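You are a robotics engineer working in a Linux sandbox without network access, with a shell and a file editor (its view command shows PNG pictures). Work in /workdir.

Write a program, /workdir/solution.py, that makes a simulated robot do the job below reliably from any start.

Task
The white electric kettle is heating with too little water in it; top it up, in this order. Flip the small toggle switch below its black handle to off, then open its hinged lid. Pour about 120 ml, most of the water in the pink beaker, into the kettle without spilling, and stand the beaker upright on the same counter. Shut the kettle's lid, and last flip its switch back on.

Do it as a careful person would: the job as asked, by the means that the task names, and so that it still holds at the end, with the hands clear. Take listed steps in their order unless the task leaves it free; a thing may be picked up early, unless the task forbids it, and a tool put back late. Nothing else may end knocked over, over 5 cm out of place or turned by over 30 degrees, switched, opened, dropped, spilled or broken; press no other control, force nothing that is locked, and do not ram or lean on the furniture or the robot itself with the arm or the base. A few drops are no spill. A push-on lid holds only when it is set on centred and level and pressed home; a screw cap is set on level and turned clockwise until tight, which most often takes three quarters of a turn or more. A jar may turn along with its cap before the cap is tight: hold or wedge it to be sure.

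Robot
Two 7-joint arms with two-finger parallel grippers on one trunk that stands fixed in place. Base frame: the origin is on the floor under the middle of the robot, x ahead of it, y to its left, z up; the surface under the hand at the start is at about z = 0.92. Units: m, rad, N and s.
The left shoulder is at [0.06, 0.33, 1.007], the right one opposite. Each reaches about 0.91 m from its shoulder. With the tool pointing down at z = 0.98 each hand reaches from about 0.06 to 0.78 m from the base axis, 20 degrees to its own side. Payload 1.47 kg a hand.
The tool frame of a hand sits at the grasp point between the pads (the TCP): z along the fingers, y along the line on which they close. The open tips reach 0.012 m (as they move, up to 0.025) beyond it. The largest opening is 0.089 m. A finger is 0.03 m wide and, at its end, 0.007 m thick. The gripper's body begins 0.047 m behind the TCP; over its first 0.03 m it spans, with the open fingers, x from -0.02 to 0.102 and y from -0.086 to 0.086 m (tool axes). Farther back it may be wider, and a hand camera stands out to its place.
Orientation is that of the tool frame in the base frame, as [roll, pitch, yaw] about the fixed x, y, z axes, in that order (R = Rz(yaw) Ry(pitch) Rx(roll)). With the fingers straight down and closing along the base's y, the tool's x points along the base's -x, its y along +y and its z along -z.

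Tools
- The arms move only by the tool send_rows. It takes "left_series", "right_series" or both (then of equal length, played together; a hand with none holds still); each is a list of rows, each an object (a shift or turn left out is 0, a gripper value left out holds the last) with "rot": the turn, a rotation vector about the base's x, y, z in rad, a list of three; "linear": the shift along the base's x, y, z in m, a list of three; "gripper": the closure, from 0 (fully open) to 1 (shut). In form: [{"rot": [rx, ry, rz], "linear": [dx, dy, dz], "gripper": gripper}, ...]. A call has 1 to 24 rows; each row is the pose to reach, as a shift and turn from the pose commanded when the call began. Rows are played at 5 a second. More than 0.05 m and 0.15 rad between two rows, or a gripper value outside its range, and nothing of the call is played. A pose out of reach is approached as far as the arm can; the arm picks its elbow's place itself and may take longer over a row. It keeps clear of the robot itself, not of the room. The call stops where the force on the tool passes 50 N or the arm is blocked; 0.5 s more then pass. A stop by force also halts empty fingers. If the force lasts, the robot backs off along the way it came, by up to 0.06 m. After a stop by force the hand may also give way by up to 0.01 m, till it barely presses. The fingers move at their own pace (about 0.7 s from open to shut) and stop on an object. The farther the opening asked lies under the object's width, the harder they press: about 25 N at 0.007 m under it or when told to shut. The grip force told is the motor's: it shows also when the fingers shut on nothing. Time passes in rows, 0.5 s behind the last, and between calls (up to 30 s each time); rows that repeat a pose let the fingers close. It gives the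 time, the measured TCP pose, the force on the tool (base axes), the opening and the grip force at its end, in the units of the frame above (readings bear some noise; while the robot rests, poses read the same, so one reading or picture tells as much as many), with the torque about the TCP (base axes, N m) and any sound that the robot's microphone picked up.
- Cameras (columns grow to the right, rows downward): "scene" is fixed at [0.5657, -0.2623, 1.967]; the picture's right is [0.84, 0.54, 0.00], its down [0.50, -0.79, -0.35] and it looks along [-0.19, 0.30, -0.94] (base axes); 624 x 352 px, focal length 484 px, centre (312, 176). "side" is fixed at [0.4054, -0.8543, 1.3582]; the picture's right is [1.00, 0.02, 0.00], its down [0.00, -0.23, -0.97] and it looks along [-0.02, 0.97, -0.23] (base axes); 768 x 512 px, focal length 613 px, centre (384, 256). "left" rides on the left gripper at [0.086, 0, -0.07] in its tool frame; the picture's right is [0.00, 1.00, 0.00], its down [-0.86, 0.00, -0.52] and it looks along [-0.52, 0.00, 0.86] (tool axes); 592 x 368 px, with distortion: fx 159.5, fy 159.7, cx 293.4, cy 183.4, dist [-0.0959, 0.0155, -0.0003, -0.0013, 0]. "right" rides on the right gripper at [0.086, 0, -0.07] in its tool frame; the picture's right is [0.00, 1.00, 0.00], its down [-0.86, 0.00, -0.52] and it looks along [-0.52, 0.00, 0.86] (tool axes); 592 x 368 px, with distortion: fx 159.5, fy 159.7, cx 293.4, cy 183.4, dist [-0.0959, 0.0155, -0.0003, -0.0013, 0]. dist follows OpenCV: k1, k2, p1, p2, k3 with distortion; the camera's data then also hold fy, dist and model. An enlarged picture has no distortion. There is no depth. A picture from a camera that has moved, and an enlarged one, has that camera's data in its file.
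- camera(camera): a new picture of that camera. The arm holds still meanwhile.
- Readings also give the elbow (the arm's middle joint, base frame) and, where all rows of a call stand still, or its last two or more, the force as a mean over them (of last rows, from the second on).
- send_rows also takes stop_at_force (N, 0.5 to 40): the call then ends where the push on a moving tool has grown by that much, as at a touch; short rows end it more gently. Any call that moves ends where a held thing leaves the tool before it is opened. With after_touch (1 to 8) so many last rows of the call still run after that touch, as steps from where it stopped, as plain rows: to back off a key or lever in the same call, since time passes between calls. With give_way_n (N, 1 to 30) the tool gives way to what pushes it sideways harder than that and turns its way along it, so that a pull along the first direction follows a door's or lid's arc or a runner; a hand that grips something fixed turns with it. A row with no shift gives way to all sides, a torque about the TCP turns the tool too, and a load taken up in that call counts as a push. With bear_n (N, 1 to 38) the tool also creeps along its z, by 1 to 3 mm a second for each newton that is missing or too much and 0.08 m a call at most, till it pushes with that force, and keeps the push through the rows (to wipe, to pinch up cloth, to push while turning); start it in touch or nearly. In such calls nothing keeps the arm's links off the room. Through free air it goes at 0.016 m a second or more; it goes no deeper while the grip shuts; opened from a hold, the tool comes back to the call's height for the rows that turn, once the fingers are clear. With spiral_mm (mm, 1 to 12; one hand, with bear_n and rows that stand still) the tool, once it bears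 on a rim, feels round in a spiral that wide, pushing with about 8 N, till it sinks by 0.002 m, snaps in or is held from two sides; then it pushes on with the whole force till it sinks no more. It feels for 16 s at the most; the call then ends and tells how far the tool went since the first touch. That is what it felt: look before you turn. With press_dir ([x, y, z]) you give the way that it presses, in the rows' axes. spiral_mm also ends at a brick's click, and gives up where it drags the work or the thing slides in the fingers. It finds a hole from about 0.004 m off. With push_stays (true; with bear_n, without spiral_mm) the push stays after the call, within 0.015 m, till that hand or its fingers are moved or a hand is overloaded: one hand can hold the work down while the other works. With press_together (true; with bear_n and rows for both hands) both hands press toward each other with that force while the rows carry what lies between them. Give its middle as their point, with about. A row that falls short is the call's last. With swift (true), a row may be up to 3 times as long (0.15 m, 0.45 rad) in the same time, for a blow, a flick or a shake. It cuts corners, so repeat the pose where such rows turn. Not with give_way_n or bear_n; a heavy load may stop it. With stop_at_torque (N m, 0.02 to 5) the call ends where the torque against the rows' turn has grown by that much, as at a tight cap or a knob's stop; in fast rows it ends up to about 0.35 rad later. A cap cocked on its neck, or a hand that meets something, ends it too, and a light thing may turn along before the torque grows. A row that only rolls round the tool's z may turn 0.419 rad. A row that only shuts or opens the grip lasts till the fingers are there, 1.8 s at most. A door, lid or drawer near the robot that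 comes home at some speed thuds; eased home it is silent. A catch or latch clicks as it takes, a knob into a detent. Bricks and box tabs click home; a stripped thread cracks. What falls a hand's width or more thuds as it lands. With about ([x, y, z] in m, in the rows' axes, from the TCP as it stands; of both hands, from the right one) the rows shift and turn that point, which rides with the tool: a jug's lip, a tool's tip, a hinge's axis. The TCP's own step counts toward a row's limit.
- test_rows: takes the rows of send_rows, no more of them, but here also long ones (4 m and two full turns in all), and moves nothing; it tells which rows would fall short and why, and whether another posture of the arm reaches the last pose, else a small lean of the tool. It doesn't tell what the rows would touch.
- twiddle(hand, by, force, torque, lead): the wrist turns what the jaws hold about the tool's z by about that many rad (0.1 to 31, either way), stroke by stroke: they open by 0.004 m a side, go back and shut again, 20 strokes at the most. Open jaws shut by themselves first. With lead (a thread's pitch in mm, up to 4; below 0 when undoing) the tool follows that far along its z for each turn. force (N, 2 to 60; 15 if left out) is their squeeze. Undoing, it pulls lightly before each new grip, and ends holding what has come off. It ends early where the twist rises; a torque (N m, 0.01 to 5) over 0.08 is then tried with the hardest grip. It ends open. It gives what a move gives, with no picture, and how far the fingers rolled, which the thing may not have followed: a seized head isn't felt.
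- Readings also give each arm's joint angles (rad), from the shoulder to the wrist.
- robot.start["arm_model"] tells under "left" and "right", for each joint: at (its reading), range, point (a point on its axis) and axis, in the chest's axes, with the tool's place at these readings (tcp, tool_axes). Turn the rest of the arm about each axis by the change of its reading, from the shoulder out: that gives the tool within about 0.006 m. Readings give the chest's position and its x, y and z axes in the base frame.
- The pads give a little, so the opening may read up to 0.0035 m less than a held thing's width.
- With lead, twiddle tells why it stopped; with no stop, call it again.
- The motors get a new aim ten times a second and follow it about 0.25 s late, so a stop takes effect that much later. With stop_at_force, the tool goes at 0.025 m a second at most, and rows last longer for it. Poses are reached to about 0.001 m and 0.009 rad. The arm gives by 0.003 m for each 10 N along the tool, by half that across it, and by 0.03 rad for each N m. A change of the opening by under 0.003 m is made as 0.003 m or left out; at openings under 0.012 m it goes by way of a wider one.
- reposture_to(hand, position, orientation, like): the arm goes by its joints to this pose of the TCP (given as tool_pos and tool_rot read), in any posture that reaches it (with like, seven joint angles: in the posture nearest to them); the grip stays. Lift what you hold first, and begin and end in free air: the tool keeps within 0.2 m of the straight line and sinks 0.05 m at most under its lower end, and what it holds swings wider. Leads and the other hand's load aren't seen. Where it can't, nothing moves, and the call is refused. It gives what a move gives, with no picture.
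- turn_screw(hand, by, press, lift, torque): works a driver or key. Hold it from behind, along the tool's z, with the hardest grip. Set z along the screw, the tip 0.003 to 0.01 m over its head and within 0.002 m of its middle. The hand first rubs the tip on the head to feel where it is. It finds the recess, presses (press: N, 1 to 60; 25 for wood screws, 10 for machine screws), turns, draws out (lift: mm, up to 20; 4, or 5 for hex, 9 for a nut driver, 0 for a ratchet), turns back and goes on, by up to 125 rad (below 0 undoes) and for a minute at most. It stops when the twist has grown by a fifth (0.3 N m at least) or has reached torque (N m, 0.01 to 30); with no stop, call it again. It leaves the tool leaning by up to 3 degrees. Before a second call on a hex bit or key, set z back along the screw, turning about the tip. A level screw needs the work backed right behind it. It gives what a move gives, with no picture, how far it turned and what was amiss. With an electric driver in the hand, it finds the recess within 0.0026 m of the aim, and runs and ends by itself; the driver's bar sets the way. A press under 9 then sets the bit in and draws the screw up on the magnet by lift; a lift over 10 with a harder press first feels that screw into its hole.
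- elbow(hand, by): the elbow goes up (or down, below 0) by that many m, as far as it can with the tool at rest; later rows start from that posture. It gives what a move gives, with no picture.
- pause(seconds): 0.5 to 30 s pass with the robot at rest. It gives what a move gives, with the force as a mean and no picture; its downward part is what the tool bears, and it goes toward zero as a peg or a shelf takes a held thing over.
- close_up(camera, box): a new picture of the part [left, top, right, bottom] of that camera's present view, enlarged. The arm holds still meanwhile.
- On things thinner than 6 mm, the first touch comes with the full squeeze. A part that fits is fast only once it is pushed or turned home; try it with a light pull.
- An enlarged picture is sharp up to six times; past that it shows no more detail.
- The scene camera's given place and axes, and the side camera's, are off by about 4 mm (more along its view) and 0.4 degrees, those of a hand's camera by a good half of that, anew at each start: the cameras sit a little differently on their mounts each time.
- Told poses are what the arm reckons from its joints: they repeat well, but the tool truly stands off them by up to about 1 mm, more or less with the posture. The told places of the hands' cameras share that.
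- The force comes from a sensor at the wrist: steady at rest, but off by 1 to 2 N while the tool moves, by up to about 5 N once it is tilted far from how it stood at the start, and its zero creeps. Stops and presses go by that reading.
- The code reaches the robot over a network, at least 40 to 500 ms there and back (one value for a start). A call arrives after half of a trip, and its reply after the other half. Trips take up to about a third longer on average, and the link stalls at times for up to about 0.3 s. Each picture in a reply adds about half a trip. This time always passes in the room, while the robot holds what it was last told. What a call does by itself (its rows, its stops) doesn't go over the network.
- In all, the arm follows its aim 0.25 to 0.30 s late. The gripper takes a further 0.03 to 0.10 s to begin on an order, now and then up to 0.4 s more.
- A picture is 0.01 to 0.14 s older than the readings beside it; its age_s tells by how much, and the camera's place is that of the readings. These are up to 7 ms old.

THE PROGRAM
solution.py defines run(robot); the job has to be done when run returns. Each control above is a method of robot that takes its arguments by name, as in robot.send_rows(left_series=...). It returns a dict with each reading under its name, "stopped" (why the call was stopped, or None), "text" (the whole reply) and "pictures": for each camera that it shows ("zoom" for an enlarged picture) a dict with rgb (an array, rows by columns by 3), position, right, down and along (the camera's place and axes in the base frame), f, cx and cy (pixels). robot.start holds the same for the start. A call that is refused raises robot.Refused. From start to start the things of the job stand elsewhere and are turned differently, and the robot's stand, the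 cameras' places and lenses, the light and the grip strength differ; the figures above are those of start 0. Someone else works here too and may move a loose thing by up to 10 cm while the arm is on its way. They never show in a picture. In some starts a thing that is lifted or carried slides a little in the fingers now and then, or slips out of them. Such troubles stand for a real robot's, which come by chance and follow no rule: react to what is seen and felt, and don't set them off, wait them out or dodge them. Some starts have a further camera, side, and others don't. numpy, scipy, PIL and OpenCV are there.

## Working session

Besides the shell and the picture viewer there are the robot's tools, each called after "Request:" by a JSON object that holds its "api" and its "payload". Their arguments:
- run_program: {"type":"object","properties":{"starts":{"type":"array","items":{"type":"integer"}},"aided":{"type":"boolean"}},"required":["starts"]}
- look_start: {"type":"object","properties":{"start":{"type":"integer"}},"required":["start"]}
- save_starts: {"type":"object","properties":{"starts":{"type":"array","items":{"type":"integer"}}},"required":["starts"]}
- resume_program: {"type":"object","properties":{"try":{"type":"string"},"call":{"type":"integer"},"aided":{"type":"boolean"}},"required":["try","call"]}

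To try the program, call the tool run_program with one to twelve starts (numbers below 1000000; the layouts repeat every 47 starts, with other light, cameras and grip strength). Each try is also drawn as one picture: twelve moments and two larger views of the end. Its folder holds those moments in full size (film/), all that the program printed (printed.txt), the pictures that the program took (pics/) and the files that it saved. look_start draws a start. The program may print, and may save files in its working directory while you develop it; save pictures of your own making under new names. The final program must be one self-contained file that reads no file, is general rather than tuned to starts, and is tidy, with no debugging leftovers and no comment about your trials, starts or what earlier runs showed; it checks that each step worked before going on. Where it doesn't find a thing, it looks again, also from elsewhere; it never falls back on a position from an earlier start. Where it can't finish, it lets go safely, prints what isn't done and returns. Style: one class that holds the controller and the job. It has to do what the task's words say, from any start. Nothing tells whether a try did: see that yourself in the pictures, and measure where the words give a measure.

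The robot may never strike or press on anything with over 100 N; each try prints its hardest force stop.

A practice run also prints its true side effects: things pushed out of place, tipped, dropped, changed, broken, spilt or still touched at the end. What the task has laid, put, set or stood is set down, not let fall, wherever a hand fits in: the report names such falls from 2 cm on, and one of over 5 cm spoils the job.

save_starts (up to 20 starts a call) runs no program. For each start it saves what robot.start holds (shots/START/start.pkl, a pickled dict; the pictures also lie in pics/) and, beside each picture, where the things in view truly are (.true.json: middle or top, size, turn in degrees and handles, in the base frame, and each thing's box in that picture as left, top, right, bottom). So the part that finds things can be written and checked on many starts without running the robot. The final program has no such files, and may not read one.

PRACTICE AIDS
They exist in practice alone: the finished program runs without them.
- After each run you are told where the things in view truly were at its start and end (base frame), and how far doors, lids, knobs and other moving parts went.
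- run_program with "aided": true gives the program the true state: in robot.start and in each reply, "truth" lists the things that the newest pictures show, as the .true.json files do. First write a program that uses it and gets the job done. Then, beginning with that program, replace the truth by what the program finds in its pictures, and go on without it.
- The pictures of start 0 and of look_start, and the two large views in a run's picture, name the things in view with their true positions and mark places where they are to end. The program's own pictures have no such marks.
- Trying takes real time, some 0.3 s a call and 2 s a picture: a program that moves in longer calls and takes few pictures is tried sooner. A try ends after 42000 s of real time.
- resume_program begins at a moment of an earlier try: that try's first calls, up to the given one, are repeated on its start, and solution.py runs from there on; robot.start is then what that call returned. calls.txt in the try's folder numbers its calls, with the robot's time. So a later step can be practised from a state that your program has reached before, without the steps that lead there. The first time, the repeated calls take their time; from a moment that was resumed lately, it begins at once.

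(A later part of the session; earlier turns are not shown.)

Request:
{"api": "run_program", "payload": {"starts": [11,30,33,43,1000,20015], "aided": true}}

```text
start 11: the program ran to its end; ended at 208 s after 111 calls; force stops 0; side effects: none; picture: runs/022_start11/film.png
truly, at the start (base frame, m): electric kettle switch middle [0.564, 0.013, 0.949], turned to 14.0 degrees (shut 0.0, open 14.0); electric kettle lid middle [0.661, 0.065, 1.135], turned to -0.0 degrees (shut 0.0, open 82.0); pink plastic beaker middle [0.334, -0.067, 0.968], turned -35.0 degrees; electric kettle middle [0.66, 0.037, 1.034], turned -90.0 degrees; street counter top [0.4, 0.2, 0.92], turned 90.0 degrees; bread roll middle [0.401, 0.095, 0.944]; bread roll middle [0.396, 0.168, 0.944]; enamel plate middle [0.4, 0.13, 0.929], turned 90.0 degrees
truly, at the end (base frame, m): electric kettle switch middle [0.568, 0.007, 0.949], turned to 14.0 degrees (shut 0.0, open 14.0); electric kettle lid middle [0.661, 0.063, 1.135], turned to -0.0 degrees (shut 0.0, open 82.0); pink plastic beaker middle [0.356, -0.068, 0.968], turned -27.0 degrees; electric kettle middle [0.662, 0.035, 1.034], turned -87.0 degrees; street counter top [0.4, 0.2, 0.92], turned 90.0 degrees
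truly, parts that move: electric kettle switch turns from 0 (shut) to 14 (open) degrees: 14 at the start, -0 to 14 on the way, 14 at the end; electric kettle lid turns from 0 (shut) to 82 (open) degrees: -0 at the start, -0 to 82 on the way, -0 at the end; lowest louvre of the street window turns from 0 (shut) to 70 (open) degrees: 35 at the start, 35 to 35 on the way, 35 at the end; second louvre of the street window turns from 0 (shut) to 70 (open) degrees: 35 at the start, 35 to 35 on the way, 35 at the end; sandwich press switch turns from -7 (shut) to 7 (open) degrees: -7 at the start, -7 to -7 on the way, -7 at the end; coffee maker switch turns from 0 (shut) to 44 (open) degrees: -0 at the start, -0 to -0 on the way, -0 at the end; third street counter drawer slides from 0 (shut) to 370 (open) mm: 0 at the start, 0 to 0 on the way, 0 at the end; sandwich press lid turns from 0 (shut) to 100 (open) degrees: -0 at the start, -0 to -0 on the way, -0 at the end
held [ 0.0349 -0.001  -0.0126] [ 0.89   0.001 -0.455] 153.75079469307477 0.07515411815294205
66 l poured t 122.2 [0.6896, 0.1157, 1.2069] F [1.1, -1.0, -0.3] w 0.0627 23.8 K [0.662, 0.037] -89.0 0 lid 82.0 sw 0.0 cup [0.69, 0.112, 1.199] 1
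DBG held [ 0.0351 -0.0013 -0.0126] [ 0.892 -0.001 -0.452] 35.527763552308656 0.06997265515361756
DBG poured [np.float64(151.6220292413437), np.float64(153.75079469307477), np.float64(153.75079469307477)] 35.527763552308656 75.7577890300584
DBG held [ 0.0351 -0.0014 -0.012 ] [ 0.894 -0.008 -0.447] 37.63508098461328 0.06710791590583506
73 STOP send_rows stopped in row 11 (left hand): the force on the tool changed by as much as was asked; the commanded pose now lies on the row's line, as far along as the tool got
73 l stood t 136.1 [0.3566, -0.0638, 0.976] F [1.3, -0.7, -0.2] w 0.0627 24.0 K [0.662, 0.037] -89.0 0 lid 82.0 sw 0.0 cup [0.356, -0.067, 0.968] 1
81 r felt t 152.9 [0.6536, -0.0175, 1.2132] F [-0.2, -0.3, 0.7] w 0.0448 0.0 K [0.662, 0.037] -89.0 0 lid 82.0 sw 0.0 cup [0.356, -0.068, 0.968] 0
82 r pinched t 154.8 [0.6535, -0.0177, 1.2133] F [-1.2, -0.8, 1.1] w 0.0237 26.5 K [0.662, 0.036] -89.0 0 lid 81.9 sw 0.0 cup [0.356, -0.068, 0.968] 0
83 r swung t 160.3 [0.6496, 0.0786, 1.1728] F [1.0, 3.0, 3.7] w 0.0237 27.1 K [0.661, 0.036] -88.0 0 lid 2.6 sw 0.0 cup [0.356, -0.068, 0.968] 0
84 r press 12 t 162.6 [0.6492, 0.0787, 1.1723] F [3.4, 3.4, 11.8] w 0.0237 25.9 K [0.661, 0.036] -88.0 0 lid 2.2 sw 0.0 cup [0.356, -0.068, 0.968] 0
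85 r press 20 t 164.8 [0.649, 0.0793, 1.1689] F [3.2, 4.9, 19.5] w 0.0237 26.8 K [0.661, 0.036] -88.0 0 lid -0.0 sw 0.0 cup [0.356, -0.068, 0.968] 0
86 r press 8 t 167.1 [0.6492, 0.0793, 1.169] F [0.8, 3.0, 8.0] w 0.0237 26.6 K [0.661, 0.036] -88.0 0 lid -0.0 sw 0.0 cup [0.356, -0.068, 0.968] 0
DBG missed right 0.008 [ 0.0003 -0.0017 -0.0063]
DBG lid [-0.42  0.02]
DBG read [0.6597 0.0688 0.0013 1.6152] [0.9  0.61 0.69 0.32] glow 65 0.04
104 l felt t 193.9 [0.5595, 0.0017, 0.9678] F [1.7, -0.3, 1.7] w 0.0448 0.1 K [0.661, 0.036] -88.0 0 lid -0.0 sw 0.0 cup [0.356, -0.068, 0.968] 0
105 l pinched t 195.8 [0.5593, 0.0017, 0.9678] F [0.8, 0.3, 1.5] w 0.0259 26.8 K [0.662, 0.035] -87.0 0 lid -0.0 sw 0.0 cup [0.356, -0.068, 0.968] 0
106 l flipped t 198.5 [0.5583, 0.0007, 0.9554] F [1.7, 0.1, 3.0] w 0.0259 26.7 K [0.662, 0.035] -87.0 0 lid -0.0 sw 14.0 cup [0.356, -0.068, 0.968] 0
DBG lid [-0.42  0.01]
DBG read [0.66   0.068  0.0016 1.6342] [0.91 0.55 0.66 0.34] glow 257 1.11
Done: 118 ml poured.

start 30: the program ran to its end; ended at 288 s after 135 calls; force stops 0; side effects: none; picture: runs/022_start30/film.png
truly, at the start (base frame, m): electric kettle switch middle [0.564, -0.037, 0.949], turned to 14.0 degrees (shut 0.0, open 14.0); electric kettle lid middle [0.661, 0.015, 1.135], turned to -0.0 degrees (shut 0.0, open 82.0); pink plastic beaker middle [0.46, -0.118, 0.968], turned -87.0 degrees; electric kettle middle [0.66, -0.013, 1.034], turned -90.0 degrees; street counter top [0.4, 0.15, 0.92], turned 90.0 degrees; bread roll middle [0.396, 0.118, 0.944]; bread roll middle [0.401, 0.045, 0.944]; enamel plate middle [0.4, 0.08, 0.929], turned 90.0 degrees
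truly, at the end (base frame, m): electric kettle switch middle [0.567, -0.042, 0.949], turned to 14.0 degrees (shut 0.0, open 14.0); electric kettle lid middle [0.661, 0.014, 1.135], turned to -0.0 degrees (shut 0.0, open 82.0); pink plastic beaker middle [0.439, -0.396, 0.968], turned -152.0 degrees; electric kettle middle [0.661, -0.014, 1.034], turned -87.0 degrees; street counter top [0.4, 0.15, 0.92], turned 90.0 degrees
truly, parts that move: electric kettle switch turns from 0 (shut) to 14 (open) degrees: 14 at the start, -0 to 14 on the way, 14 at the end; electric kettle lid turns from 0 (shut) to 82 (open) degrees: -0 at the start, -0 to 81.9 on the way, -0 at the end; sandwich press switch turns from -7 (shut) to 7 (open) degrees: -7 at the start, -7 to -7 on the way, -7 at the end; lowest louvre of the street window turns from 0 (shut) to 70 (open) degrees: 35 at the start, 35 to 35 on the way, 35 at the end; second louvre of the street window turns from 0 (shut) to 70 (open) degrees: 35 at the start, 35 to 35 on the way, 35 at the end; coffee maker switch turns from 0 (shut) to 44 (open) degrees: -0 at the start, -0 to -0 on the way, -0 at the end; third street counter drawer slides from 0 (shut) to 370 (open) mm: 0 at the start, 0 to 0 on the way, 0 at the end; fourth street counter drawer slides from 0 (shut) to 370 (open) mm: 0 at the start, 0 to 0 on the way, 0 at the end
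955465310296708
DBG poured [np.float64(155.92756051201053), np.float64(155.17518410733635), np.float64(153.75079469307477)] 38.694130779567985 75.38447958597132
DBG held [ 0.0225 -0.0007  0.0022] [ 0.895 -0.066 -0.442] 42.4292125764809 0.07780304264271341
94 STOP send_rows stopped in row 14 (left hand): the force on the tool changed by as much as was asked; the commanded pose now lies on the row's line, as far along as the tool got
94 l stood t 198.1 [0.4355, -0.3864, 0.9917] F [2.6, -0.7, 1.8] w 0.0647 27.6 K [0.661, -0.013] -89.0 0 lid 81.9 sw 0.0 cup [0.437, -0.397, 0.969] 3
DBG off None [ 0.4004389  -1.11333064  0.09141812  1.38313214  0.55393957  1.30379486 -0.85996207] [-1.068 -0.717 -0.648  1.36   2.309  2.395 -0.99 ]
DBG off None [ 0.36646676 -0.35706704 -0.19552669  1.70375352  0.05999755  0.39830312  0.61604343] [-1.052 -0.538  0.709  1.614  1.161  0.731 -0.002]
105 r felt t 224.8 [0.652, -0.0679, 1.2151] F [0.1, -0.1, -0.1] w 0.0447 0.1 K [0.661, -0.013] -89.0 0 lid 81.9 sw 0.0 cup [0.439, -0.396, 0.968] 0
107 r pinched t 228.0 [0.6508, -0.0671, 1.2141] F [0.4, 0.7, -0.1] w 0.0235 28.1 K [0.662, -0.013] -89.0 0 lid 81.6 sw 0.0 cup [0.439, -0.396, 0.968] 0
108 r swung t 233.7 [0.6476, 0.0301, 1.1714] F [0.2, 1.9, 1.0] w 0.0235 27.8 K [0.66, -0.013] -88.0 0 lid 2.5 sw 0.0 cup [0.439, -0.396, 0.968] 0
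109 r press 12 t 236.2 [0.6474, 0.0307, 1.1704] F [3.3, 4.2, 11.8] w 0.0235 27.5 K [0.66, -0.013] -88.0 0 lid 1.8 sw 0.0 cup [0.439, -0.396, 0.968] 0
110 r press 20 t 238.7 [0.6469, 0.0311, 1.1672] F [5.2, 4.2, 20.0] w 0.0235 27.2 K [0.66, -0.013] -88.0 0 lid -0.0 sw 0.0 cup [0.439, -0.396, 0.968] 0
111 r press 8 t 241.2 [0.6471, 0.0311, 1.1673] F [2.8, 3.7, 8.0] w 0.0235 27.7 K [0.66, -0.013] -88.0 0 lid -0.0 sw 0.0 cup [0.439, -0.396, 0.968] 0
DBG missed right 0.0079 [ 0.0005 -0.0016 -0.0061]
DBG lid [-0.43  0.03]
DBG read [0.6573 0.0193 0.0017 1.6145] [0.89 0.56 0.69 0.37] glow 71 0.04
128 l felt t 271.9 [0.5569, -0.0479, 0.9686] F [-0.6, -1.1, 1.3] w 0.0447 0.0 K [0.66, -0.013] -88.0 0 lid -0.0 sw 0.0 cup [0.439, -0.396, 0.968] 0
129 l pinched t 274.0 [0.5567, -0.0482, 0.9687] F [-0.4, -1.4, 1.3] w 0.0261 27.5 K [0.661, -0.014] -87.0 0 lid -0.0 sw 0.0 cup [0.439, -0.396, 0.968] 0
130 l flipped t 276.9 [0.5557, -0.0491, 0.9556] F [-0.1, -3.0, 3.2] w 0.0261 28.3 K [0.661, -0.014] -87.0 0 lid -0.0 sw 12.9 cup [0.439, -0.396, 0.968] 0
DBG lid [-0.42  0.03]
DBG read [0.6582 0.0186 0.0018 1.6355] [0.9  0.51 0.65 0.37] glow 254 0.93
Done: 116 ml poured.

start 33: the program ran to its end; ended at 230 s after 113 calls; force stops 0; side effects: none; picture: runs/022_start33/film.png
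truly, at the start (base frame, m): electric kettle switch middle [0.564, 0.063, 0.949], turned to 14.0 degrees (shut 0.0, open 14.0); electric kettle lid middle [0.661, 0.115, 1.135], turned to -0.0 degrees (shut 0.0, open 82.0); pink plastic beaker middle [0.345, -0.046, 0.968], turned 133.0 degrees; electric kettle middle [0.66, 0.087, 1.034], turned -90.0 degrees; street counter top [0.4, 0.25, 0.92], turned 90.0 degrees; bread roll middle [0.396, 0.218, 0.944]; bread roll middle [0.401, 0.145, 0.944]; enamel plate middle [0.4, 0.18, 0.929], turned 90.0 degrees
truly, at the end (base frame, m): electric kettle switch middle [0.568, 0.058, 0.949], turned to 14.0 degrees (shut 0.0, open 14.0); electric kettle lid middle [0.661, 0.115, 1.135], turned to -0.0 degrees (shut 0.0, open 82.0); pink plastic beaker middle [0.357, -0.045, 0.968], turned 137.0 degrees; electric kettle middle [0.662, 0.087, 1.034], turned -87.0 degrees; street counter top [0.4, 0.25, 0.92], turned 90.0 degrees
truly, parts that move: electric kettle switch turns from 0 (shut) to 14 (open) degrees: 14 at the start, -0 to 14 on the way, 14 at the end; electric kettle lid turns from 0 (shut) to 82 (open) degrees: -0 at the start, -0 to 81.8 on the way, -0 at the end; lowest louvre of the street window turns from 0 (shut) to 70 (open) degrees: 35 at the start, 35 to 35 on the way, 35 at the end; second louvre of the street window turns from 0 (shut) to 70 (open) degrees: 35 at the start, 35 to 35 on the way, 35 at the end; sandwich press switch turns from -7 (shut) to 7 (open) degrees: -7 at the start, -7 to -7 on the way, -7 at the end; coffee maker switch turns from 0 (shut) to 44 (open) degrees: -0 at the start, -0 to -0 on the way, -0 at the end; third street counter drawer slides from 0 (shut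) to 370 (open) mm: 0 at the start, 0 to 0 on the way, 0 at the end; sandwich press lid turns from 0 (shut) to 100 (open) degrees: -0 at the start, -0 to -0 on the way, -0 at the end
, -0.6] w 0.0673 28.1 K [0.662, 0.087] -89.0 0 lid 81.8 sw 0.0 cup [0.692, 0.163, 1.198] 2
DBG held [ 0.0336 -0.0012 -0.0109] [ 0.879  0.002 -0.478] 39.84579909706293 0.07014750789332164
DBG poured [np.float64(153.0401644843514), np.float64(153.75079469307477), np.float64(153.75079469307477)] 39.84579909706293 75.7577890300584
DBG held [ 0.0337 -0.0011 -0.0111] [ 0.883 -0.011 -0.469] 42.4292125764809 0.08208091794467999
77 STOP send_rows stopped in row 11 (left hand): the force on the tool changed by as much as was asked; the commanded pose now lies on the row's line, as far along as the tool got
77 l stood t 154.6 [0.3558, -0.0373, 0.9786] F [0.8, 0.1, 0.9] w 0.0673 27.9 K [0.662, 0.087] -89.0 0 lid 81.8 sw 0.0 cup [0.356, -0.044, 0.969] 2
DBG off None [-0.9368736  -0.35537631  1.35244147  2.02257397  0.00042986 -0.32090085  1.7859795 ] [ 0.4    0.056  0.449  1.826  1.086 -0.529  0.414]
DBG off None [ 1.23490271  0.09292769 -0.54382758  2.03114954  0.45477211 -0.69715324  1.03663883] [-0.454  0.421  1.489  1.937  0.653 -0.913  0.379]
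86 r felt t 176.6 [0.6506, 0.0335, 1.2137] F [0.2, -0.7, -0.3] w 0.0443 0.2 K [0.662, 0.087] -89.0 0 lid 81.8 sw 0.0 cup [0.357, -0.045, 0.968] 0
87 r pinched t 178.5 [0.6505, 0.0335, 1.2136] F [0.8, -0.4, 0.0] w 0.0236 27.9 K [0.662, 0.087] -89.0 0 lid 81.7 sw 0.0 cup [0.357, -0.045, 0.968] 0
88 r swung t 184.1 [0.6466, 0.1287, 1.1715] F [-0.1, -0.6, 2.6] w 0.0236 27.6 K [0.661, 0.087] -88.0 0 lid 2.3 sw 0.0 cup [0.357, -0.045, 0.968] 0
89 r press 12 t 186.5 [0.6467, 0.1296, 1.1687] F [0.8, 1.6, 10.2] w 0.0236 27.2 K [0.661, 0.087] -88.0 0 lid 0.4 sw 0.0 cup [0.357, -0.045, 0.968] 0
90 r press 8 t 188.8 [0.6467, 0.1296, 1.1685] F [1.9, 1.8, 8.4] w 0.0236 27.8 K [0.661, 0.087] -88.0 0 lid 0.2 sw 0.0 cup [0.357, -0.045, 0.968] 0
DBG missed right 0.0081 [ 0.0008 -0.0013 -0.0062]
DBG lid [-0.71  0.01]
DBG read [0.6596 0.1199 0.002  1.6209] [0.87 0.56 0.77 0.36] glow 77 0.05
106 l felt t 215.0 [0.5585, 0.0518, 0.9692] F [-0.3, 0.0, -2.7] w 0.0453 0.1 K [0.661, 0.087] -88.0 0 lid -0.0 sw 0.0 cup [0.357, -0.045, 0.968] 0
107 l pinched t 217.0 [0.5587, 0.0513, 0.9689] F [0.7, -1.1, -2.4] w 0.026 28.1 K [0.662, 0.087] -87.0 0 lid -0.0 sw 0.0 cup [0.357, -0.045, 0.968] 0
108 l flipped t 219.8 [0.5577, 0.0505, 0.9561] F [0.0, 0.8, -0.7] w 0.026 27.9 K [0.662, 0.087] -87.0 0 lid -0.0 sw 14.0 cup [0.357, -0.045, 0.968] 0
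DBG lid [-0.71 -0.01]
DBG read [0.6604 0.119  0.0023 1.6409] [0.88 0.51 0.76 0.35] glow 243 0.97
Done: 114 ml poured.

start 43: the program ran to its end; ended at 283 s after 131 calls; force stops 0; side effects: none; picture: runs/022_start43/film.png
truly, at the start (base frame, m): electric kettle switch middle [0.614, -0.137, 0.949], turned to 14.0 degrees (shut 0.0, open 14.0); electric kettle lid middle [0.711, -0.085, 1.135], turned to -0.0 degrees (shut 0.0, open 82.0); pink plastic beaker middle [0.405, -0.402, 0.968], turned 20.0 degrees; electric kettle middle [0.71, -0.113, 1.034], turned -90.0 degrees; street counter top [0.45, 0.05, 0.92], turned 90.0 degrees; bread roll middle [0.446, 0.018, 0.944]; bread roll middle [0.451, -0.055, 0.944]; enamel plate middle [0.45, -0.02, 0.929], turned 90.0 degrees
truly, at the end (base frame, m): electric kettle switch middle [0.615, -0.138, 0.949], turned to 14.0 degrees (shut 0.0, open 14.0); electric kettle lid middle [0.711, -0.087, 1.135], turned to -0.0 degrees (shut 0.0, open 82.0); pink plastic beaker middle [0.403, -0.359, 0.968], turned 10.0 degrees; electric kettle middle [0.711, -0.115, 1.034], turned -90.0 degrees; street counter top [0.45, 0.05, 0.92], turned 90.0 degrees
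truly, parts that move: electric kettle switch turns from 0 (shut) to 14 (open) degrees: 14 at the start, -0 to 14 on the way, 14 at the end; electric kettle lid turns from 0 (shut) to 82 (open) degrees: -0 at the start, -0 to 81.9 on the way, -0 at the end; sandwich press switch turns from -7 (shut) to 7 (open) degrees: -7 at the start, -7 to -7 on the way, -7 at the end; lowest louvre of the street window turns from 0 (shut) to 70 (open) degrees: 35 at the start, 35 to 35 on the way, 35 at the end; second louvre of the street window turns from 0 (shut) to 70 (open) degrees: 35 at the start, 35 to 35 on the way, 35 at the end; third street counter drawer slides from 0 (shut) to 370 (open) mm: 0 at the start, 0 to 0 on the way, 0 at the end; coffee maker switch turns from 0 (shut) to 44 (open) degrees: -0 at the start, -0 to -0 on the way, -0 at the end; sandwich press lid turns from 0 (shut) to 100 (open) degrees: -0 at the start, -0 to -0 on the way, -0 at the end
001  -0.0055] [ 0.915 -0.013 -0.404] 153.0401644843514 0.05444223227480574
86 l poured t 175.8 [0.7293, -0.0214, 1.2104] F [-0.5, -1.2, 0.2] w 0.0636 26.4 K [0.71, -0.114] -90.0 0 lid 81.9 sw 0.0 cup [0.732, -0.031, 1.2] 1
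DBG held [ 0.0357  0.0013 -0.0055] [ 0.915 -0.014 -0.403] 31.356086075683628 0.05847767751691465
DBG poured [np.float64(153.75079469307477), np.float64(153.75079469307477), np.float64(153.0401644843514)] 31.356086075683628 75.7577890300584
DBG held [ 0.0356  0.0006 -0.005 ] [ 0.92  -0.029 -0.392] 31.87442326148574 0.049234332132854
93 STOP send_rows stopped in row 13 (left hand): the force on the tool changed by as much as was asked; the commanded pose now lies on the row's line, as far along as the tool got
93 l stood t 193.3 [0.4066, -0.349, 0.9778] F [0.3, -1.2, 0.7] w 0.0623 22.8 K [0.71, -0.114] -90.0 0 lid 81.9 sw 0.0 cup [0.404, -0.359, 0.968] 0
102 r felt t 214.8 [0.6953, -0.1654, 1.2105] F [-1.2, 1.7, 0.9] w 0.0448 0.0 K [0.71, -0.114] -90.0 0 lid 81.9 sw 0.0 cup [0.403, -0.359, 0.968] 0
103 r pinched t 217.0 [0.6952, -0.1658, 1.2105] F [-1.2, 1.8, 1.0] w 0.0236 27.9 K [0.71, -0.114] -90.0 0 lid 81.8 sw 0.0 cup [0.403, -0.359, 0.968] 0
104 r swung t 222.8 [0.6949, -0.0739, 1.1708] F [1.5, 3.5, 3.5] w 0.0236 27.2 K [0.71, -0.114] -90.0 0 lid 2.5 sw 0.0 cup [0.403, -0.359, 0.968] 0
105 r press 12 t 225.4 [0.6946, -0.0737, 1.1702] F [2.9, 4.4, 11.8] w 0.0236 27.0 K [0.71, -0.114] -90.0 0 lid 2.1 sw 0.0 cup [0.403, -0.359, 0.968] 0
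106 r press 20 t 228.0 [0.6945, -0.073, 1.1668] F [3.4, 6.0, 20.1] w 0.0236 27.7 K [0.71, -0.114] -90.0 0 lid -0.0 sw 0.0 cup [0.403, -0.359, 0.968] 0
107 r press 8 t 230.5 [0.6946, -0.073, 1.1669] F [0.1, 4.1, 8.4] w 0.0236 27.6 K [0.71, -0.114] -90.0 0 lid -0.0 sw 0.0 cup [0.403, -0.359, 0.968] 0
DBG missed right 0.0062 [ 0.0001 -0.0015 -0.0047]
DBG lid [-0.74  0.01]
DBG read [ 0.7065 -0.0814  0.0022  1.5821] [0.92 0.6  0.75 0.34] glow 64 0.06
124 l felt t 266.8 [0.5923, -0.1465, 0.9684] F [-0.1, 0.1, 0.0] w 0.0452 0.1 K [0.71, -0.114] -90.0 0 lid -0.0 sw 0.0 cup [0.403, -0.359, 0.968] 0
125 l pinched t 268.7 [0.5925, -0.1461, 0.9687] F [-0.2, 0.3, 0.1] w 0.03 27.9 K [0.71, -0.114] -89.0 0 lid -0.0 sw 0.2 cup [0.403, -0.359, 0.968] 0
126 l flipped t 271.8 [0.5918, -0.1463, 0.9535] F [-1.9, 3.1, 0.6] w 0.0296 27.5 K [0.71, -0.115] -90.0 0 lid -0.0 sw 14.0 cup [0.403, -0.359, 0.968] 0
DBG lid [-0.73  0.01]
DBG read [ 0.7074 -0.0824  0.0026  1.5721] [0.92 0.52 0.77 0.38] glow 243 1.08
Done: 122 ml poured.

start 1000: the program ran to its end; ended at 207 s after 105 calls; force stops 0; side effects: none; picture: runs/022_start1000/film.png
truly, at the start (base frame, m): electric kettle switch middle [0.564, 0.063, 0.949], turned to 14.0 degrees (shut 0.0, open 14.0); electric kettle lid middle [0.661, 0.115, 1.135], turned to -0.0 degrees (shut 0.0, open 82.0); pink plastic beaker middle [0.386, -0.106, 0.968], turned 153.0 degrees; electric kettle middle [0.66, 0.087, 1.034], turned -90.0 degrees; street counter top [0.4, 0.25, 0.92], turned 90.0 degrees; bread roll middle [0.396, 0.218, 0.944]; bread roll middle [0.401, 0.145, 0.944]; enamel plate middle [0.4, 0.18, 0.929], turned 90.0 degrees
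truly, at the end (base frame, m): electric kettle switch middle [0.564, 0.065, 0.949], turned to 14.0 degrees (shut 0.0, open 14.0); electric kettle lid middle [0.66, 0.117, 1.135], turned to -0.0 degrees (shut 0.0, open 82.0); pink plastic beaker middle [0.383, -0.111, 0.968], turned 154.0 degrees; electric kettle middle [0.66, 0.089, 1.034], turned -89.0 degrees; street counter top [0.4, 0.25, 0.92], turned 90.0 degrees
truly, parts that move: electric kettle switch turns from 0 (shut) to 14 (open) degrees: 14 at the start, -0 to 14 on the way, 14 at the end; electric kettle lid turns from 0 (shut) to 82 (open) degrees: -0 at the start, -0 to 81.8 on the way, -0 at the end; lowest louvre of the street window turns from 0 (shut) to 70 (open) degrees: 35 at the start, 35 to 35 on the way, 35 at the end; second louvre of the street window turns from 0 (shut) to 70 (open) degrees: 35 at the start, 35 to 35 on the way, 35 at the end; sandwich press switch turns from -7 (shut) to 7 (open) degrees: -7 at the start, -7 to -7 on the way, -7 at the end; coffee maker switch turns from 0 (shut) to 44 (open) degrees: -0 at the start, -0 to -0 on the way, -0 at the end; third street counter drawer slides from 0 (shut) to 370 (open) mm: 0 at the start, 0 to 0 on the way, 0 at the end; sandwich press lid turns from 0 (shut) to 100 (open) degrees: -0 at the start, -0 to -0 on the way, -0 at the end
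F [-0.4, 2.4, 0.0] w 0.0624 23.6 K [0.66, 0.087] -90.0 0 lid 81.8 sw 0.0 cup [0.691, 0.166, 1.2] 1
DBG held [ 0.0358  0.0009 -0.0063] [ 0.922  0.01  -0.387] 32.9193776871131 0.05759600127962292
DBG poured [np.float64(153.75079469307477), np.float64(153.75079469307477), np.float64(153.75079469307477)] 32.9193776871131 75.7577890300584
DBG held [ 0.0355  0.0018 -0.0063] [ 0.927 -0.003 -0.375] 35.527763552308656 0.05262628480327833
71 STOP send_rows stopped in row 13 (left hand): the force on the tool changed by as much as was asked; the commanded pose now lies on the row's line, as far along as the tool got
71 l stood t 139.9 [0.382, -0.1042, 0.9771] F [0.2, 2.9, 0.4] w 0.0624 24.2 K [0.66, 0.087] -90.0 0 lid 81.8 sw 0.0 cup [0.383, -0.111, 0.968] 1
DBG off None [-0.94909748 -0.43114289  1.30904841  2.02260841 -0.1462876  -0.30370317  1.99333807] [ 0.485  0.077  0.398  1.782  1.175 -0.569  0.325]
DBG off None [ 1.24907941  0.10014951 -0.52018618  2.01609131  0.54601062 -0.71241507  0.9593955 ] [-0.389  0.389  1.428  1.927  0.682 -0.932  0.393]
80 r felt t 161.2 [0.6469, 0.0355, 1.2136] F [1.2, 0.6, 1.0] w 0.0444 0.0 K [0.66, 0.087] -90.0 0 lid 81.8 sw 0.0 cup [0.383, -0.111, 0.968] 0
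81 r pinched t 163.0 [0.6471, 0.0351, 1.214] F [1.7, -0.2, 2.7] w 0.0237 28.0 K [0.66, 0.087] -90.0 0 lid 80.9 sw 0.0 cup [0.383, -0.111, 0.968] 0
82 r swung t 168.5 [0.6453, 0.1306, 1.1709] F [2.0, -2.2, -1.4] w 0.0237 28.1 K [0.659, 0.089] -90.0 0 lid 2.7 sw 0.0 cup [0.383, -0.111, 0.968] 0
83 r press 12 t 170.7 [0.6454, 0.1314, 1.168] F [1.8, -0.6, 10.6] w 0.0237 28.0 K [0.659, 0.089] -90.0 0 lid 0.6 sw 0.0 cup [0.383, -0.111, 0.968] 0
84 r press 8 t 173.0 [0.6455, 0.1315, 1.1678] F [1.4, -0.9, 8.1] w 0.0237 28.0 K [0.659, 0.089] -90.0 0 lid 0.4 sw 0.0 cup [0.383, -0.111, 0.968] 0
DBG missed right 0.0096 [-0.0002  0.     -0.0082]
DBG lid [-0.57  0.06]
DBG read [0.6577 0.1231 0.0003 1.5816] [0.9  0.53 0.72 0.32] glow 69 0.05
98 l felt t 193.5 [0.5549, 0.0591, 0.9684] F [-0.6, -0.3, 1.8] w 0.0452 0.0 K [0.659, 0.089] -90.0 0 lid -0.0 sw 0.0 cup [0.383, -0.111, 0.968] 0
99 l pinched t 195.4 [0.5551, 0.0595, 0.9687] F [1.0, -0.5, 2.1] w 0.026 28.0 K [0.659, 0.089] -90.0 0 lid -0.0 sw 0.1 cup [0.383, -0.111, 0.968] 0
100 l flipped t 198.0 [0.5541, 0.0586, 0.9562] F [-3.2, -1.2, 2.8] w 0.026 28.0 K [0.66, 0.089] -89.0 0 lid -0.0 sw 14.0 cup [0.383, -0.111, 0.968] 0
DBG lid [-0.57  0.05]
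DBG read [0.658  0.1233 0.001  1.5886] [0.91 0.47 0.71 0.34] glow 257 1.03
Done: 121 ml poured.

start 20015: the program ran to its end; ended at 210 s after 115 calls; force stops 0; side effects: none; picture: runs/022_start20015/film.png
truly, at the start (base frame, m): electric kettle switch middle [0.564, -0.037, 0.949], turned to 14.0 degrees (shut 0.0, open 14.0); electric kettle lid middle [0.661, 0.015, 1.135], turned to -0.0 degrees (shut 0.0, open 82.0); pink plastic beaker middle [0.378, -0.077, 0.968], turned 85.0 degrees; electric kettle middle [0.66, -0.013, 1.034], turned -90.0 degrees; street counter top [0.4, 0.15, 0.92], turned 90.0 degrees; bread roll middle [0.396, 0.118, 0.944]; bread roll middle [0.401, 0.045, 0.944]; enamel plate middle [0.4, 0.08, 0.929], turned 90.0 degrees
truly, at the end (base frame, m): electric kettle switch middle [0.568, -0.041, 0.949], turned to 14.0 degrees (shut 0.0, open 14.0); electric kettle lid middle [0.662, 0.014, 1.135], turned to -0.0 degrees (shut 0.0, open 82.0); pink plastic beaker middle [0.357, -0.095, 0.968], turned 78.0 degrees; electric kettle middle [0.662, -0.014, 1.034], turned -88.0 degrees; street counter top [0.4, 0.15, 0.92], turned 90.0 degrees
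truly, parts that move: electric kettle switch turns from 0 (shut) to 14 (open) degrees: 14 at the start, -0 to 14 on the way, 14 at the end; electric kettle lid turns from 0 (shut) to 82 (open) degrees: -0 at the start, -0 to 82 on the way, -0 at the end; sandwich press switch turns from -7 (shut) to 7 (open) degrees: -7 at the start, -7 to -7 on the way, -7 at the end; lowest louvre of the street window turns from 0 (shut) to 70 (open) degrees: 35 at the start, 35 to 35 on the way, 35 at the end; second louvre of the street window turns from 0 (shut) to 70 (open) degrees: 35 at the start, 35 to 35 on the way, 35 at the end; chocolate drawer slides from 0 (shut) to 105 (open) mm: 0 at the start, 0 to 0 on the way, 0 at the end; stock cube drawer slides from 0 (shut) to 105 (open) mm: 0 at the start, 0 to 0 on the way, 0 at the end; coffee maker switch turns from 0 (shut) to 44 (open) degrees: -0 at the start, -0 to -0 on the way, -0 at the end
4 -0.0009 -0.0099] [ 0.874  0.003 -0.486] 153.75079469307477 0.04821234724678944
71 l poured t 129.9 [0.6897, 0.0684, 1.2115] F [-0.2, 0.1, -0.7] w 0.0668 27.2 K [0.661, -0.013] -90.0 0 lid 82.0 sw 0.0 cup [0.692, 0.06, 1.201] 1
DBG held [ 0.0328 -0.001  -0.0096] [ 0.874  0.003 -0.485] 35.527763552308656 0.06073931501830124
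DBG poured [np.float64(153.75079469307477), np.float64(153.75079469307477), np.float64(153.75079469307477)] 35.527763552308656 75.7577890300584
DBG held [ 0.0347 -0.0009 -0.0087] [ 0.882 -0.014 -0.471] 33.63427847867213 0.05752910101084367
78 STOP send_rows stopped in row 13 (left hand): the force on the tool changed by as much as was asked; the commanded pose now lies on the row's line, as far along as the tool got
78 l stood t 143.3 [0.3574, -0.0847, 0.9768] F [0.1, -0.1, 0.2] w 0.0659 27.6 K [0.661, -0.013] -90.0 0 lid 82.0 sw 0.0 cup [0.357, -0.095, 0.968] 1
DBG off None [ 0.32556673 -0.35244878 -0.15055609  1.69913989  0.08223574  0.39915278  0.60327823] [-1.484 -0.782  0.733  1.592  1.557  1.059 -0.072]
86 r felt t 161.3 [0.6516, -0.0675, 1.2129] F [-0.8, 0.1, 0.5] w 0.0444 0.1 K [0.661, -0.013] -90.0 0 lid 82.0 sw 0.0 cup [0.357, -0.095, 0.968] 0
87 r pinched t 163.1 [0.6515, -0.0675, 1.2132] F [-1.1, 0.1, 3.4] w 0.0237 28.0 K [0.661, -0.013] -90.0 0 lid 82.0 sw 0.0 cup [0.357, -0.095, 0.968] 0
88 r swung t 168.5 [0.6501, 0.0295, 1.173] F [-0.3, 3.1, 3.0] w 0.0237 27.7 K [0.661, -0.013] -89.0 0 lid 2.3 sw 0.0 cup [0.357, -0.095, 0.968] 0
89 r press 12 t 170.7 [0.6498, 0.0304, 1.1695] F [2.0, 4.2, 10.2] w 0.0237 27.6 K [0.66, -0.013] -89.0 0 lid 0.4 sw 0.0 cup [0.357, -0.095, 0.968] 0
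90 r press 8 t 172.9 [0.6498, 0.0304, 1.1694] F [0.9, 4.7, 8.1] w 0.0237 27.3 K [0.66, -0.013] -89.0 0 lid 0.2 sw 0.0 cup [0.357, -0.095, 0.968] 0
DBG missed right 0.0071 [ 0.0004 -0.0029 -0.005 ]
DBG lid [-0.38  0.07]
DBG read [0.6584 0.0205 0.0003 1.5924] [0.91 0.58 0.67 0.32] glow 93 0.14
108 l felt t 196.2 [0.5569, -0.0472, 0.968] F [-0.4, -0.1, -0.2] w 0.0448 0.0 K [0.66, -0.013] -89.0 0 lid -0.0 sw 0.0 cup [0.357, -0.095, 0.968] 0
109 l pinched t 198.0 [0.5566, -0.0475, 0.9684] F [0.0, 0.0, -0.4] w 0.026 28.0 K [0.662, -0.014] -88.0 0 lid -0.0 sw 0.0 cup [0.357, -0.095, 0.968] 0
110 l flipped t 200.6 [0.5558, -0.048, 0.9554] F [-0.6, 0.1, -0.7] w 0.026 28.0 K [0.662, -0.014] -88.0 0 lid -0.0 sw 14.0 cup [0.357, -0.095, 0.968] 0
DBG lid [-0.37  0.04]
DBG read [0.6604 0.0215 0.0015 1.6144] [0.9  0.51 0.66 0.32] glow 259 0.83
Done: 118 ml poured.
```

```bash
cd /workdir; cat runs/022_start30/printed.txt | cut -c1-190 | sed 's/ lid .* cup/ cup/' | head -48; grep -h "flipped" runs/022_*/printed.txt | cut -c1-30
```

```text
DBG read [ 0.6605  0.017  -0.0021  1.577 ] [0.69 0.85 0.66 0.49 0.38] glow 257 0.77
DBG read [ 0.6614  0.0184 -0.0023  1.578 ] [0.62 0.87 0.65 0.48 0.4 ] glow 258 0.84
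DBG measured [ 0.6598  0.0179  0.0005 -0.0004 -0.0024] 90.38312713275081
17 l pinched t 28.7 [0.4511, -0.1191, 0.9789] F [0.1, -2.2, 2.5] w 0.0661 28.2 K [0.66, -0.013] -90.0 0 cup [0.46, -0.117, 0.968] 0
DBG held [ 0.0328 -0.0017 -0.0101] [ 0.868 -0.002 -0.496] 153.75079469307477 0.0983354909487977
DBG held [ 0.0332 -0.0008 -0.0091] [ 0.872  0.011 -0.489] 153.75079469307477 0.11651308099497863
23 STOP send_rows stopped in row 13 (left hand): the force on the tool changed by as much as was asked; the commanded pose now lies on the row's line, as far along as the tool got
23 l stood t 40.8 [0.4322, -0.394, 0.9793] F [1.2, -1.5, 2.7] w 0.0661 27.8 K [0.66, -0.013] -90.0 0 cup [0.44, -0.399, 0.968] 1
31 l felt t 53.8 [0.5523, -0.0453, 0.9549] F [-0.5, -2.3, 2.0] w 0.0452 0.2 K [0.66, -0.013] -90.0 0 cup [0.44, -0.399, 0.968] 0
32 l pinched t 55.9 [0.5518, -0.045, 0.9551] F [0.0, -2.4, 2.2] w 0.0261 27.0 K [0.66, -0.014] -90.0 0 cup [0.44, -0.399, 0.968] 0
33 l flipped t 58.8 [0.5527, -0.0445, 0.9681] F [-0.3, -1.3, 0.4] w 0.0261 27.6 K [0.66, -0.014] -90.0 0 cup [0.44, -0.399, 0.968] 0
DBG lid [-0.43  0.04]
DBG read [0.6588 0.0193 0.0015 1.5905] [0.9  0.55 0.7  0.37] glow 74 0.06
42 r felt t 80.8 [0.6459, 0.0298, 1.1671] F [-0.1, 0.6, -0.2] w 0.0452 0.1 K [0.66, -0.014] -90.0 0 cup [0.44, -0.399, 0.968] 0
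46 l press 18 t 92.2 [0.6473, 0.1054, 1.1487] F [1.1, -0.8, 17.8] w 0.0 20.3 K [0.66, -0.014] -90.0 0 cup [0.44, -0.399, 0.968] 0
48 r pinched t 95.5 [0.6464, 0.0271, 1.1667] F [-1.1, -1.0, -0.3] w 0.0235 25.8 K [0.661, -0.014] -90.0 0 cup [0.44, -0.399, 0.968] 0
49 r swung t 99.7 [0.6468, 0.0087, 1.1921] F [-1.4, -2.2, -0.3] w 0.0235 25.8 K [0.661, -0.014] -89.0 0 cup [0.44, -0.399, 0.968] 0
DBG missed left 0.0169 [ 0.0002 -0.0002 -0.0146]
53 r swung t 108.4 [0.6482, -0.0631, 1.2105] F [0.6, 0.6, -3.0] w 0.0235 26.2 K [0.661, -0.013] -89.0 0 cup [0.44, -0.399, 0.968] 0
DBG lid [ 0.08 -0.78]
DBG read [ 0.6594  0.0198 -0.005   1.6015] [0.89 0.62] glow 70 0.04
74 l pinched t 147.3 [0.4378, -0.3931, 0.9785] F [2.2, -0.3, 1.0] w 0.0667 28.0 K [0.661, -0.013] -89.0 0 cup [0.439, -0.399, 0.968] 0
DBG held [ 0.021  -0.     -0.0017] [ 0.888 -0.033 -0.459] 155.92756051201053 0.09940191834870163
DBG pour [-82.67606451 -73.24177416 -60.        ] (np.float64(0.6454951973821239), np.float64(0.012299635250621619))
DBG held [ 0.0214 -0.0005 -0.0013] [ 0.887 -0.058 -0.457] 155.17518410733635 0.08481053777316555
DBG held [ 0.0216 -0.0005 -0.0015] [ 0.885 -0.064 -0.461] 153.75079469307477 0.07834992095371743
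86 l poured t 178.8 [0.689, 0.0714, 1.2253] F [1.8, -0.4, 0.6] w 0.0653 28.0 K [0.661, -0.013] -89.0 0 cup [0.692, 0.061, 1.2] 0
DBG held [ 0.023  -0.0008  0.0013] [ 0.89  -0.066 -0.451] 38.694130779567985 0.05955465310296708
DBG poured [np.float64(155.92756051201053), np.float64(155.17518410733635), np.float64(153.75079469307477)] 38.694130779567985 75.38447958597132
DBG held [ 0.0225 -0.0007  0.0022] [ 0.895 -0.066 -0.442] 42.4292125764809 0.07780304264271341
94 STOP send_rows stopped in row 14 (left hand): the force on the tool changed by as much as was asked; the commanded pose now lies on the row's line, as far along as the tool got
94 l stood t 198.1 [0.4355, -0.3864, 0.9917] F [2.6, -0.7, 1.8] w 0.0647 27.6 K [0.661, -0.013] -89.0 0 cup [0.437, -0.397, 0.969] 3
DBG off None [ 0.4004389  -1.11333064  0.09141812  1.38313214  0.55393957  1.30379486 -0.85996207] [-1.068 -0.717 -0.648  1.36   2.309  2.395 -0.99 ]
DBG off None [ 0.36646676 -0.35706704 -0.19552669  1.70375352  0.05999755  0.39830312  0.61604343] [-1.052 -0.538  0.709  1.614  1.161  0.731 -0.002]
105 r felt t 224.8 [0.652, -0.0679, 1.2151] F [0.1, -0.1, -0.1] w 0.0447 0.1 K [0.661, -0.013] -89.0 0 cup [0.439, -0.396, 0.968] 0
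107 r pinched t 228.0 [0.6508, -0.0671, 1.2141] F [0.4, 0.7, -0.1] w 0.0235 28.1 K [0.662, -0.013] -89.0 0 cup [0.439, -0.396, 0.968] 0
108 r swung t 233.7 [0.6476, 0.0301, 1.1714] F [0.2, 1.9, 1.0] w 0.0235 27.8 K [0.66, -0.013] -88.0 0 cup [0.439, -0.396, 0.968] 0
109 r press 12 t 236.2 [0.6474, 0.0307, 1.1704] F [3.3, 4.2, 11.8] w 0.0235 27.5 K [0.66, -0.013] -88.0 0 cup [0.439, -0.396, 0.968] 0
110 r press 20 t 238.7 [0.6469, 0.0311, 1.1672] F [5.2, 4.2, 20.0] w 0.0235 27.2 K [0.66, -0.013] -88.0 0 cup [0.439, -0.396, 0.968] 0
111 r press 8 t 241.2 [0.6471, 0.0311, 1.1673] F [2.8, 3.7, 8.0] w 0.0235 27.7 K [0.66, -0.013] -88.0 0 cup [0.439, -0.396, 0.968] 0
DBG missed right 0.0079 [ 0.0005 -0.0016 -0.0061]
DBG lid [-0.43  0.03]
DBG read [0.6573 0.0193 0.0017 1.6145] [0.89 0.56 0.69 0.37] glow 71 0.04
128 l felt t 271.9 [0.5569, -0.0479, 0.9686] F [-0.6, -1.1, 1.3] w 0.0447 0.0 K [0.66, -0.013] -88.0 0 cup [0.439, -0.396, 0.968] 0
129 l pinched t 274.0 [0.5567, -0.0482, 0.9687] F [-0.4, -1.4, 1.3] w 0.0261 27.5 K [0.661, -0.014] -87.0 0 cup [0.439, -0.396, 0.968] 0
130 l flipped t 276.9 [0.5557, -0.0491, 0.9556] F [-0.1, -3.0, 3.2] w 0.0261 28.3 K [0.661, -0.014] -87.0 0 cup [0.439, -0.396, 0.968] 0
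DBG lid [-0.42  0.03]
DBG read [0.6582 0.0186 0.0018 1.6355] [0.9  0.51 0.65 0.37] glow 254 0.93
15 l flipped t 23.5 [0.5565, 0
100 l flipped t 198.0 [0.5541,
18 l flipped t 24.9 [0.5573, 0
106 l flipped t 198.5 [0.5583,
20 r flipped t 31.1 [0.5562, -
110 l flipped t 200.6 [0.5558,
33 l flipped t 58.8 [0.5527, -
130 l flipped t 276.9 [0.5557,
19 l flipped t 27.9 [0.5573, 0
108 l flipped t 219.8 [0.5577,
33 l flipped t 48.5 [0.5972, -
126 l flipped t 271.8 [0.5918,
```

View /workdir/runs/022_start30/film.png

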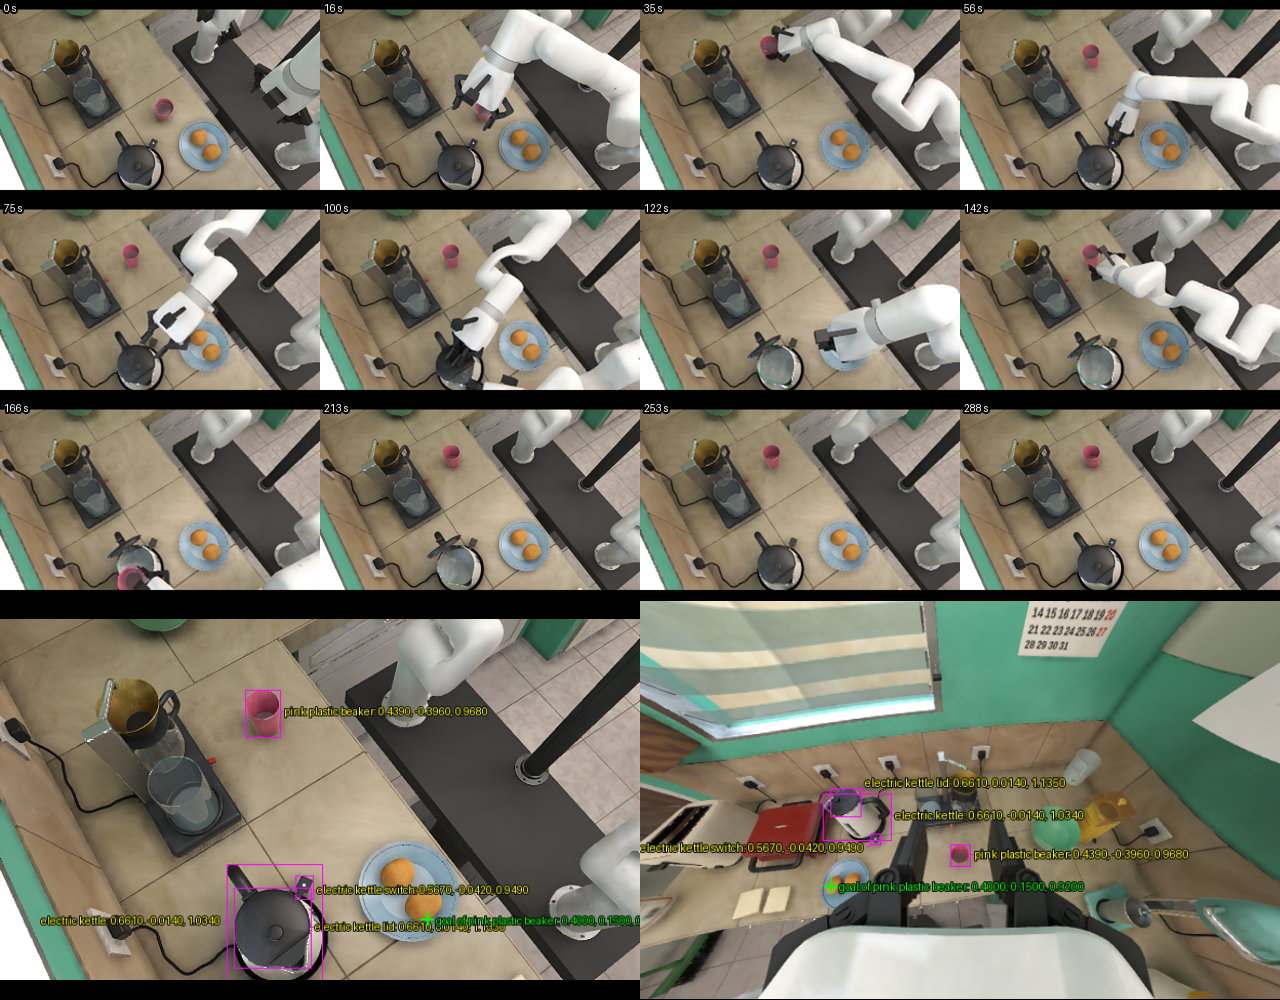

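```bash
cd /workdir; cat runs/022_start43/printed.txt | cut -c1-190 | sed 's/ lid .* cup/ cup/' | head -32; head -36 runs/022_start43/calls.txt | tr '\n' ';'; echo; head -36 runs/022_start30/calls.txt | tr '\n' ';'
```

```text
DBG refused it found no way there; nothing moved
DBG refused it found no way there; nothing moved
DBG refused it found no way there; nothing moved
DBG refused it found no way there; nothing moved
DBG refused it found no way there; nothing moved
DBG refused it found no way there; nothing moved
DBG refused it found no way there; nothing moved
DBG refused it found no way there; nothing moved
DBG refused it found no way there; nothing moved
DBG refused it found no way there; nothing moved
DBG refused it found no way there; nothing moved
DBG refused it found no way there; nothing moved
DBG read [ 0.711  -0.0817 -0.0006  1.5876] [0.71 0.89 0.66 0.53 0.55] glow 259 0.8
DBG read [ 0.7105 -0.0815 -0.0024  1.5906] [0.65 0.89 0.66 0.54 0.5 ] glow 253 0.87
DBG measured [ 0.7106 -0.0819  0.0006  0.0003 -0.0013] 91.04926735507625
30 l felt t 42.0 [0.5969, -0.1451, 0.957] F [-0.2, 0.1, 0.6] w 0.0452 0.1 K [0.71, -0.113] -90.0 0 cup [0.405, -0.402, 0.968] 0
32 l pinched t 45.5 [0.5963, -0.144, 0.957] F [0.7, -0.9, 0.5] w 0.0308 28.2 K [0.71, -0.114] -90.0 0 cup [0.405, -0.402, 0.968] 0
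33 l flipped t 48.5 [0.5972, -0.1425, 0.9716] F [-2.3, 0.4, -2.4] w 0.0304 27.2 K [0.71, -0.114] -90.0 0 cup [0.405, -0.402, 0.968] 0
DBG lid [-0.72  0.03]
DBG read [ 0.7072 -0.0808  0.0022  1.5711] [0.92 0.6  0.76 0.33] glow 64 0.05
42 r felt t 72.7 [0.6939, -0.0672, 1.1675] F [-1.1, 0.6, 1.6] w 0.0452 0.2 K [0.71, -0.113] -90.0 0 cup [0.405, -0.402, 0.968] 0
46 l press 18 t 84.6 [0.6961, 0.0085, 1.1454] F [0.2, -1.0, 17.7] w 0.0 16.3 K [0.71, -0.113] -90.0 0 cup [0.405, -0.402, 0.968] 0
48 r pinched t 88.1 [0.6931, -0.0694, 1.1684] F [0.7, 0.0, 1.2] w 0.0239 26.2 K [0.71, -0.114] -90.0 0 cup [0.405, -0.402, 0.968] 0
49 r swung t 92.3 [0.693, -0.088, 1.195] F [-0.2, 1.3, 0.5] w 0.0239 26.9 K [0.71, -0.114] -90.0 0 cup [0.405, -0.402, 0.968] 0
DBG missed left 0.0169 [ 0.0002 -0.0002 -0.0146]
DBG missed left 0.0048 [ 0.0005  0.0003 -0.0035]
54 r swung t 102.5 [0.6928, -0.1633, 1.2143] F [-1.3, 2.6, 1.2] w 0.0239 26.9 K [0.71, -0.114] -90.0 0 cup [0.405, -0.402, 0.968] 0
DBG lid [ 0.03 -0.94]
DBG read [ 0.7075 -0.0807 -0.0028  1.5781] [0.91 0.68] glow 68 0.08
74 l pinched t 144.0 [0.4057, -0.3939, 0.9784] F [0.8, -1.0, 0.2] w 0.0655 27.9 K [0.71, -0.114] -90.0 0 cup [0.404, -0.402, 0.968] 0
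DBG held [ 0.0344  0.001  -0.0079] [ 0.908  0.007 -0.418] 153.75079469307477 0.0669469444976889
DBG pour [-104.74567647  -74.58098622  -45.        ] (np.float64(0.6704679047890905), np.float64(0.01227424796993549))
1 3.8 s reposture_to;2 4.2 s camera;3 7.9 s reposture_to;4 15.8 s reposture_to;5 18.8 s reposture_to;6 19.2 s close_up;7 22.8 s reposture_to;8 23.3 s close_up;9 24.1 s camera;10 27.0 s reposture_to;11 28.9 s reposture_to;12 31.9 s reposture_to;13 34.9 s reposture_to;14 35.4 s camera;15 36.1 s camera;16 36.9 s camera;17 39.0 s send_rows;18 42.0 s send_rows;19 44.1 s send_rows;20 45.5 s send_rows;21 48.5 s send_rows;22 50.5 s send_rows;23 53.6 s send_rows;24 56.8 s reposture_to;25 57.3 s close_up;26 61.1 s reposture_to;27 64.2 s send_rows;28 67.0 s reposture_to;29 68.5 s send_rows;30 72.7 s send_rows;31 75.6 s send_rows;32 78.2 s reposture_to;33 81.2 s send_rows;34 84.6 s send_rows;35 86.7 s send_rows;36 88.1 s send_rows;
1 3.8 s reposture_to;2 4.1 s camera;3 7.8 s reposture_to;4 10.4 s reposture_to;5 10.7 s close_up;6 13.1 s reposture_to;7 13.4 s close_up;8 14.2 s camera;9 14.7 s camera;10 15.5 s camera;11 20.9 s reposture_to;12 21.2 s close_up;13 23.5 s send_rows;14 23.8 s close_up;15 25.9 s send_rows;16 26.3 s close_up;17 28.7 s send_rows;18 30.6 s send_rows;19 30.9 s close_up;20 34.9 s send_rows;21 35.3 s close_up;22 37.4 s send_rows;23 40.8 s send_rows;24 42.6 s send_rows;25 45.3 s send_rows;26 45.7 s camera;27 48.1 s reposture_to;28 48.5 s camera;29 49.0 s camera;30 50.9 s send_rows;31 53.8 s send_rows;32 55.9 s send_rows;33 58.8 s send_rows;34 60.7 s send_rows;35 63.6 s send_rows;36 66.5 s reposture_to;
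```

```bash
cd /workdir; cat > solution.py <<'E'
def run(robot):
    robot.pause(seconds=30)
    for i in range(40):
        robot.pause(seconds=5)
        r=robot.camera(camera='right')
        s=[t['now'] for t in r['truth'] if t['name']=='electric kettle switch']
        if s and s[0]<7: print('off at',r['time_s']); return
    print('never',s)
E
```

```text
(no output)
```

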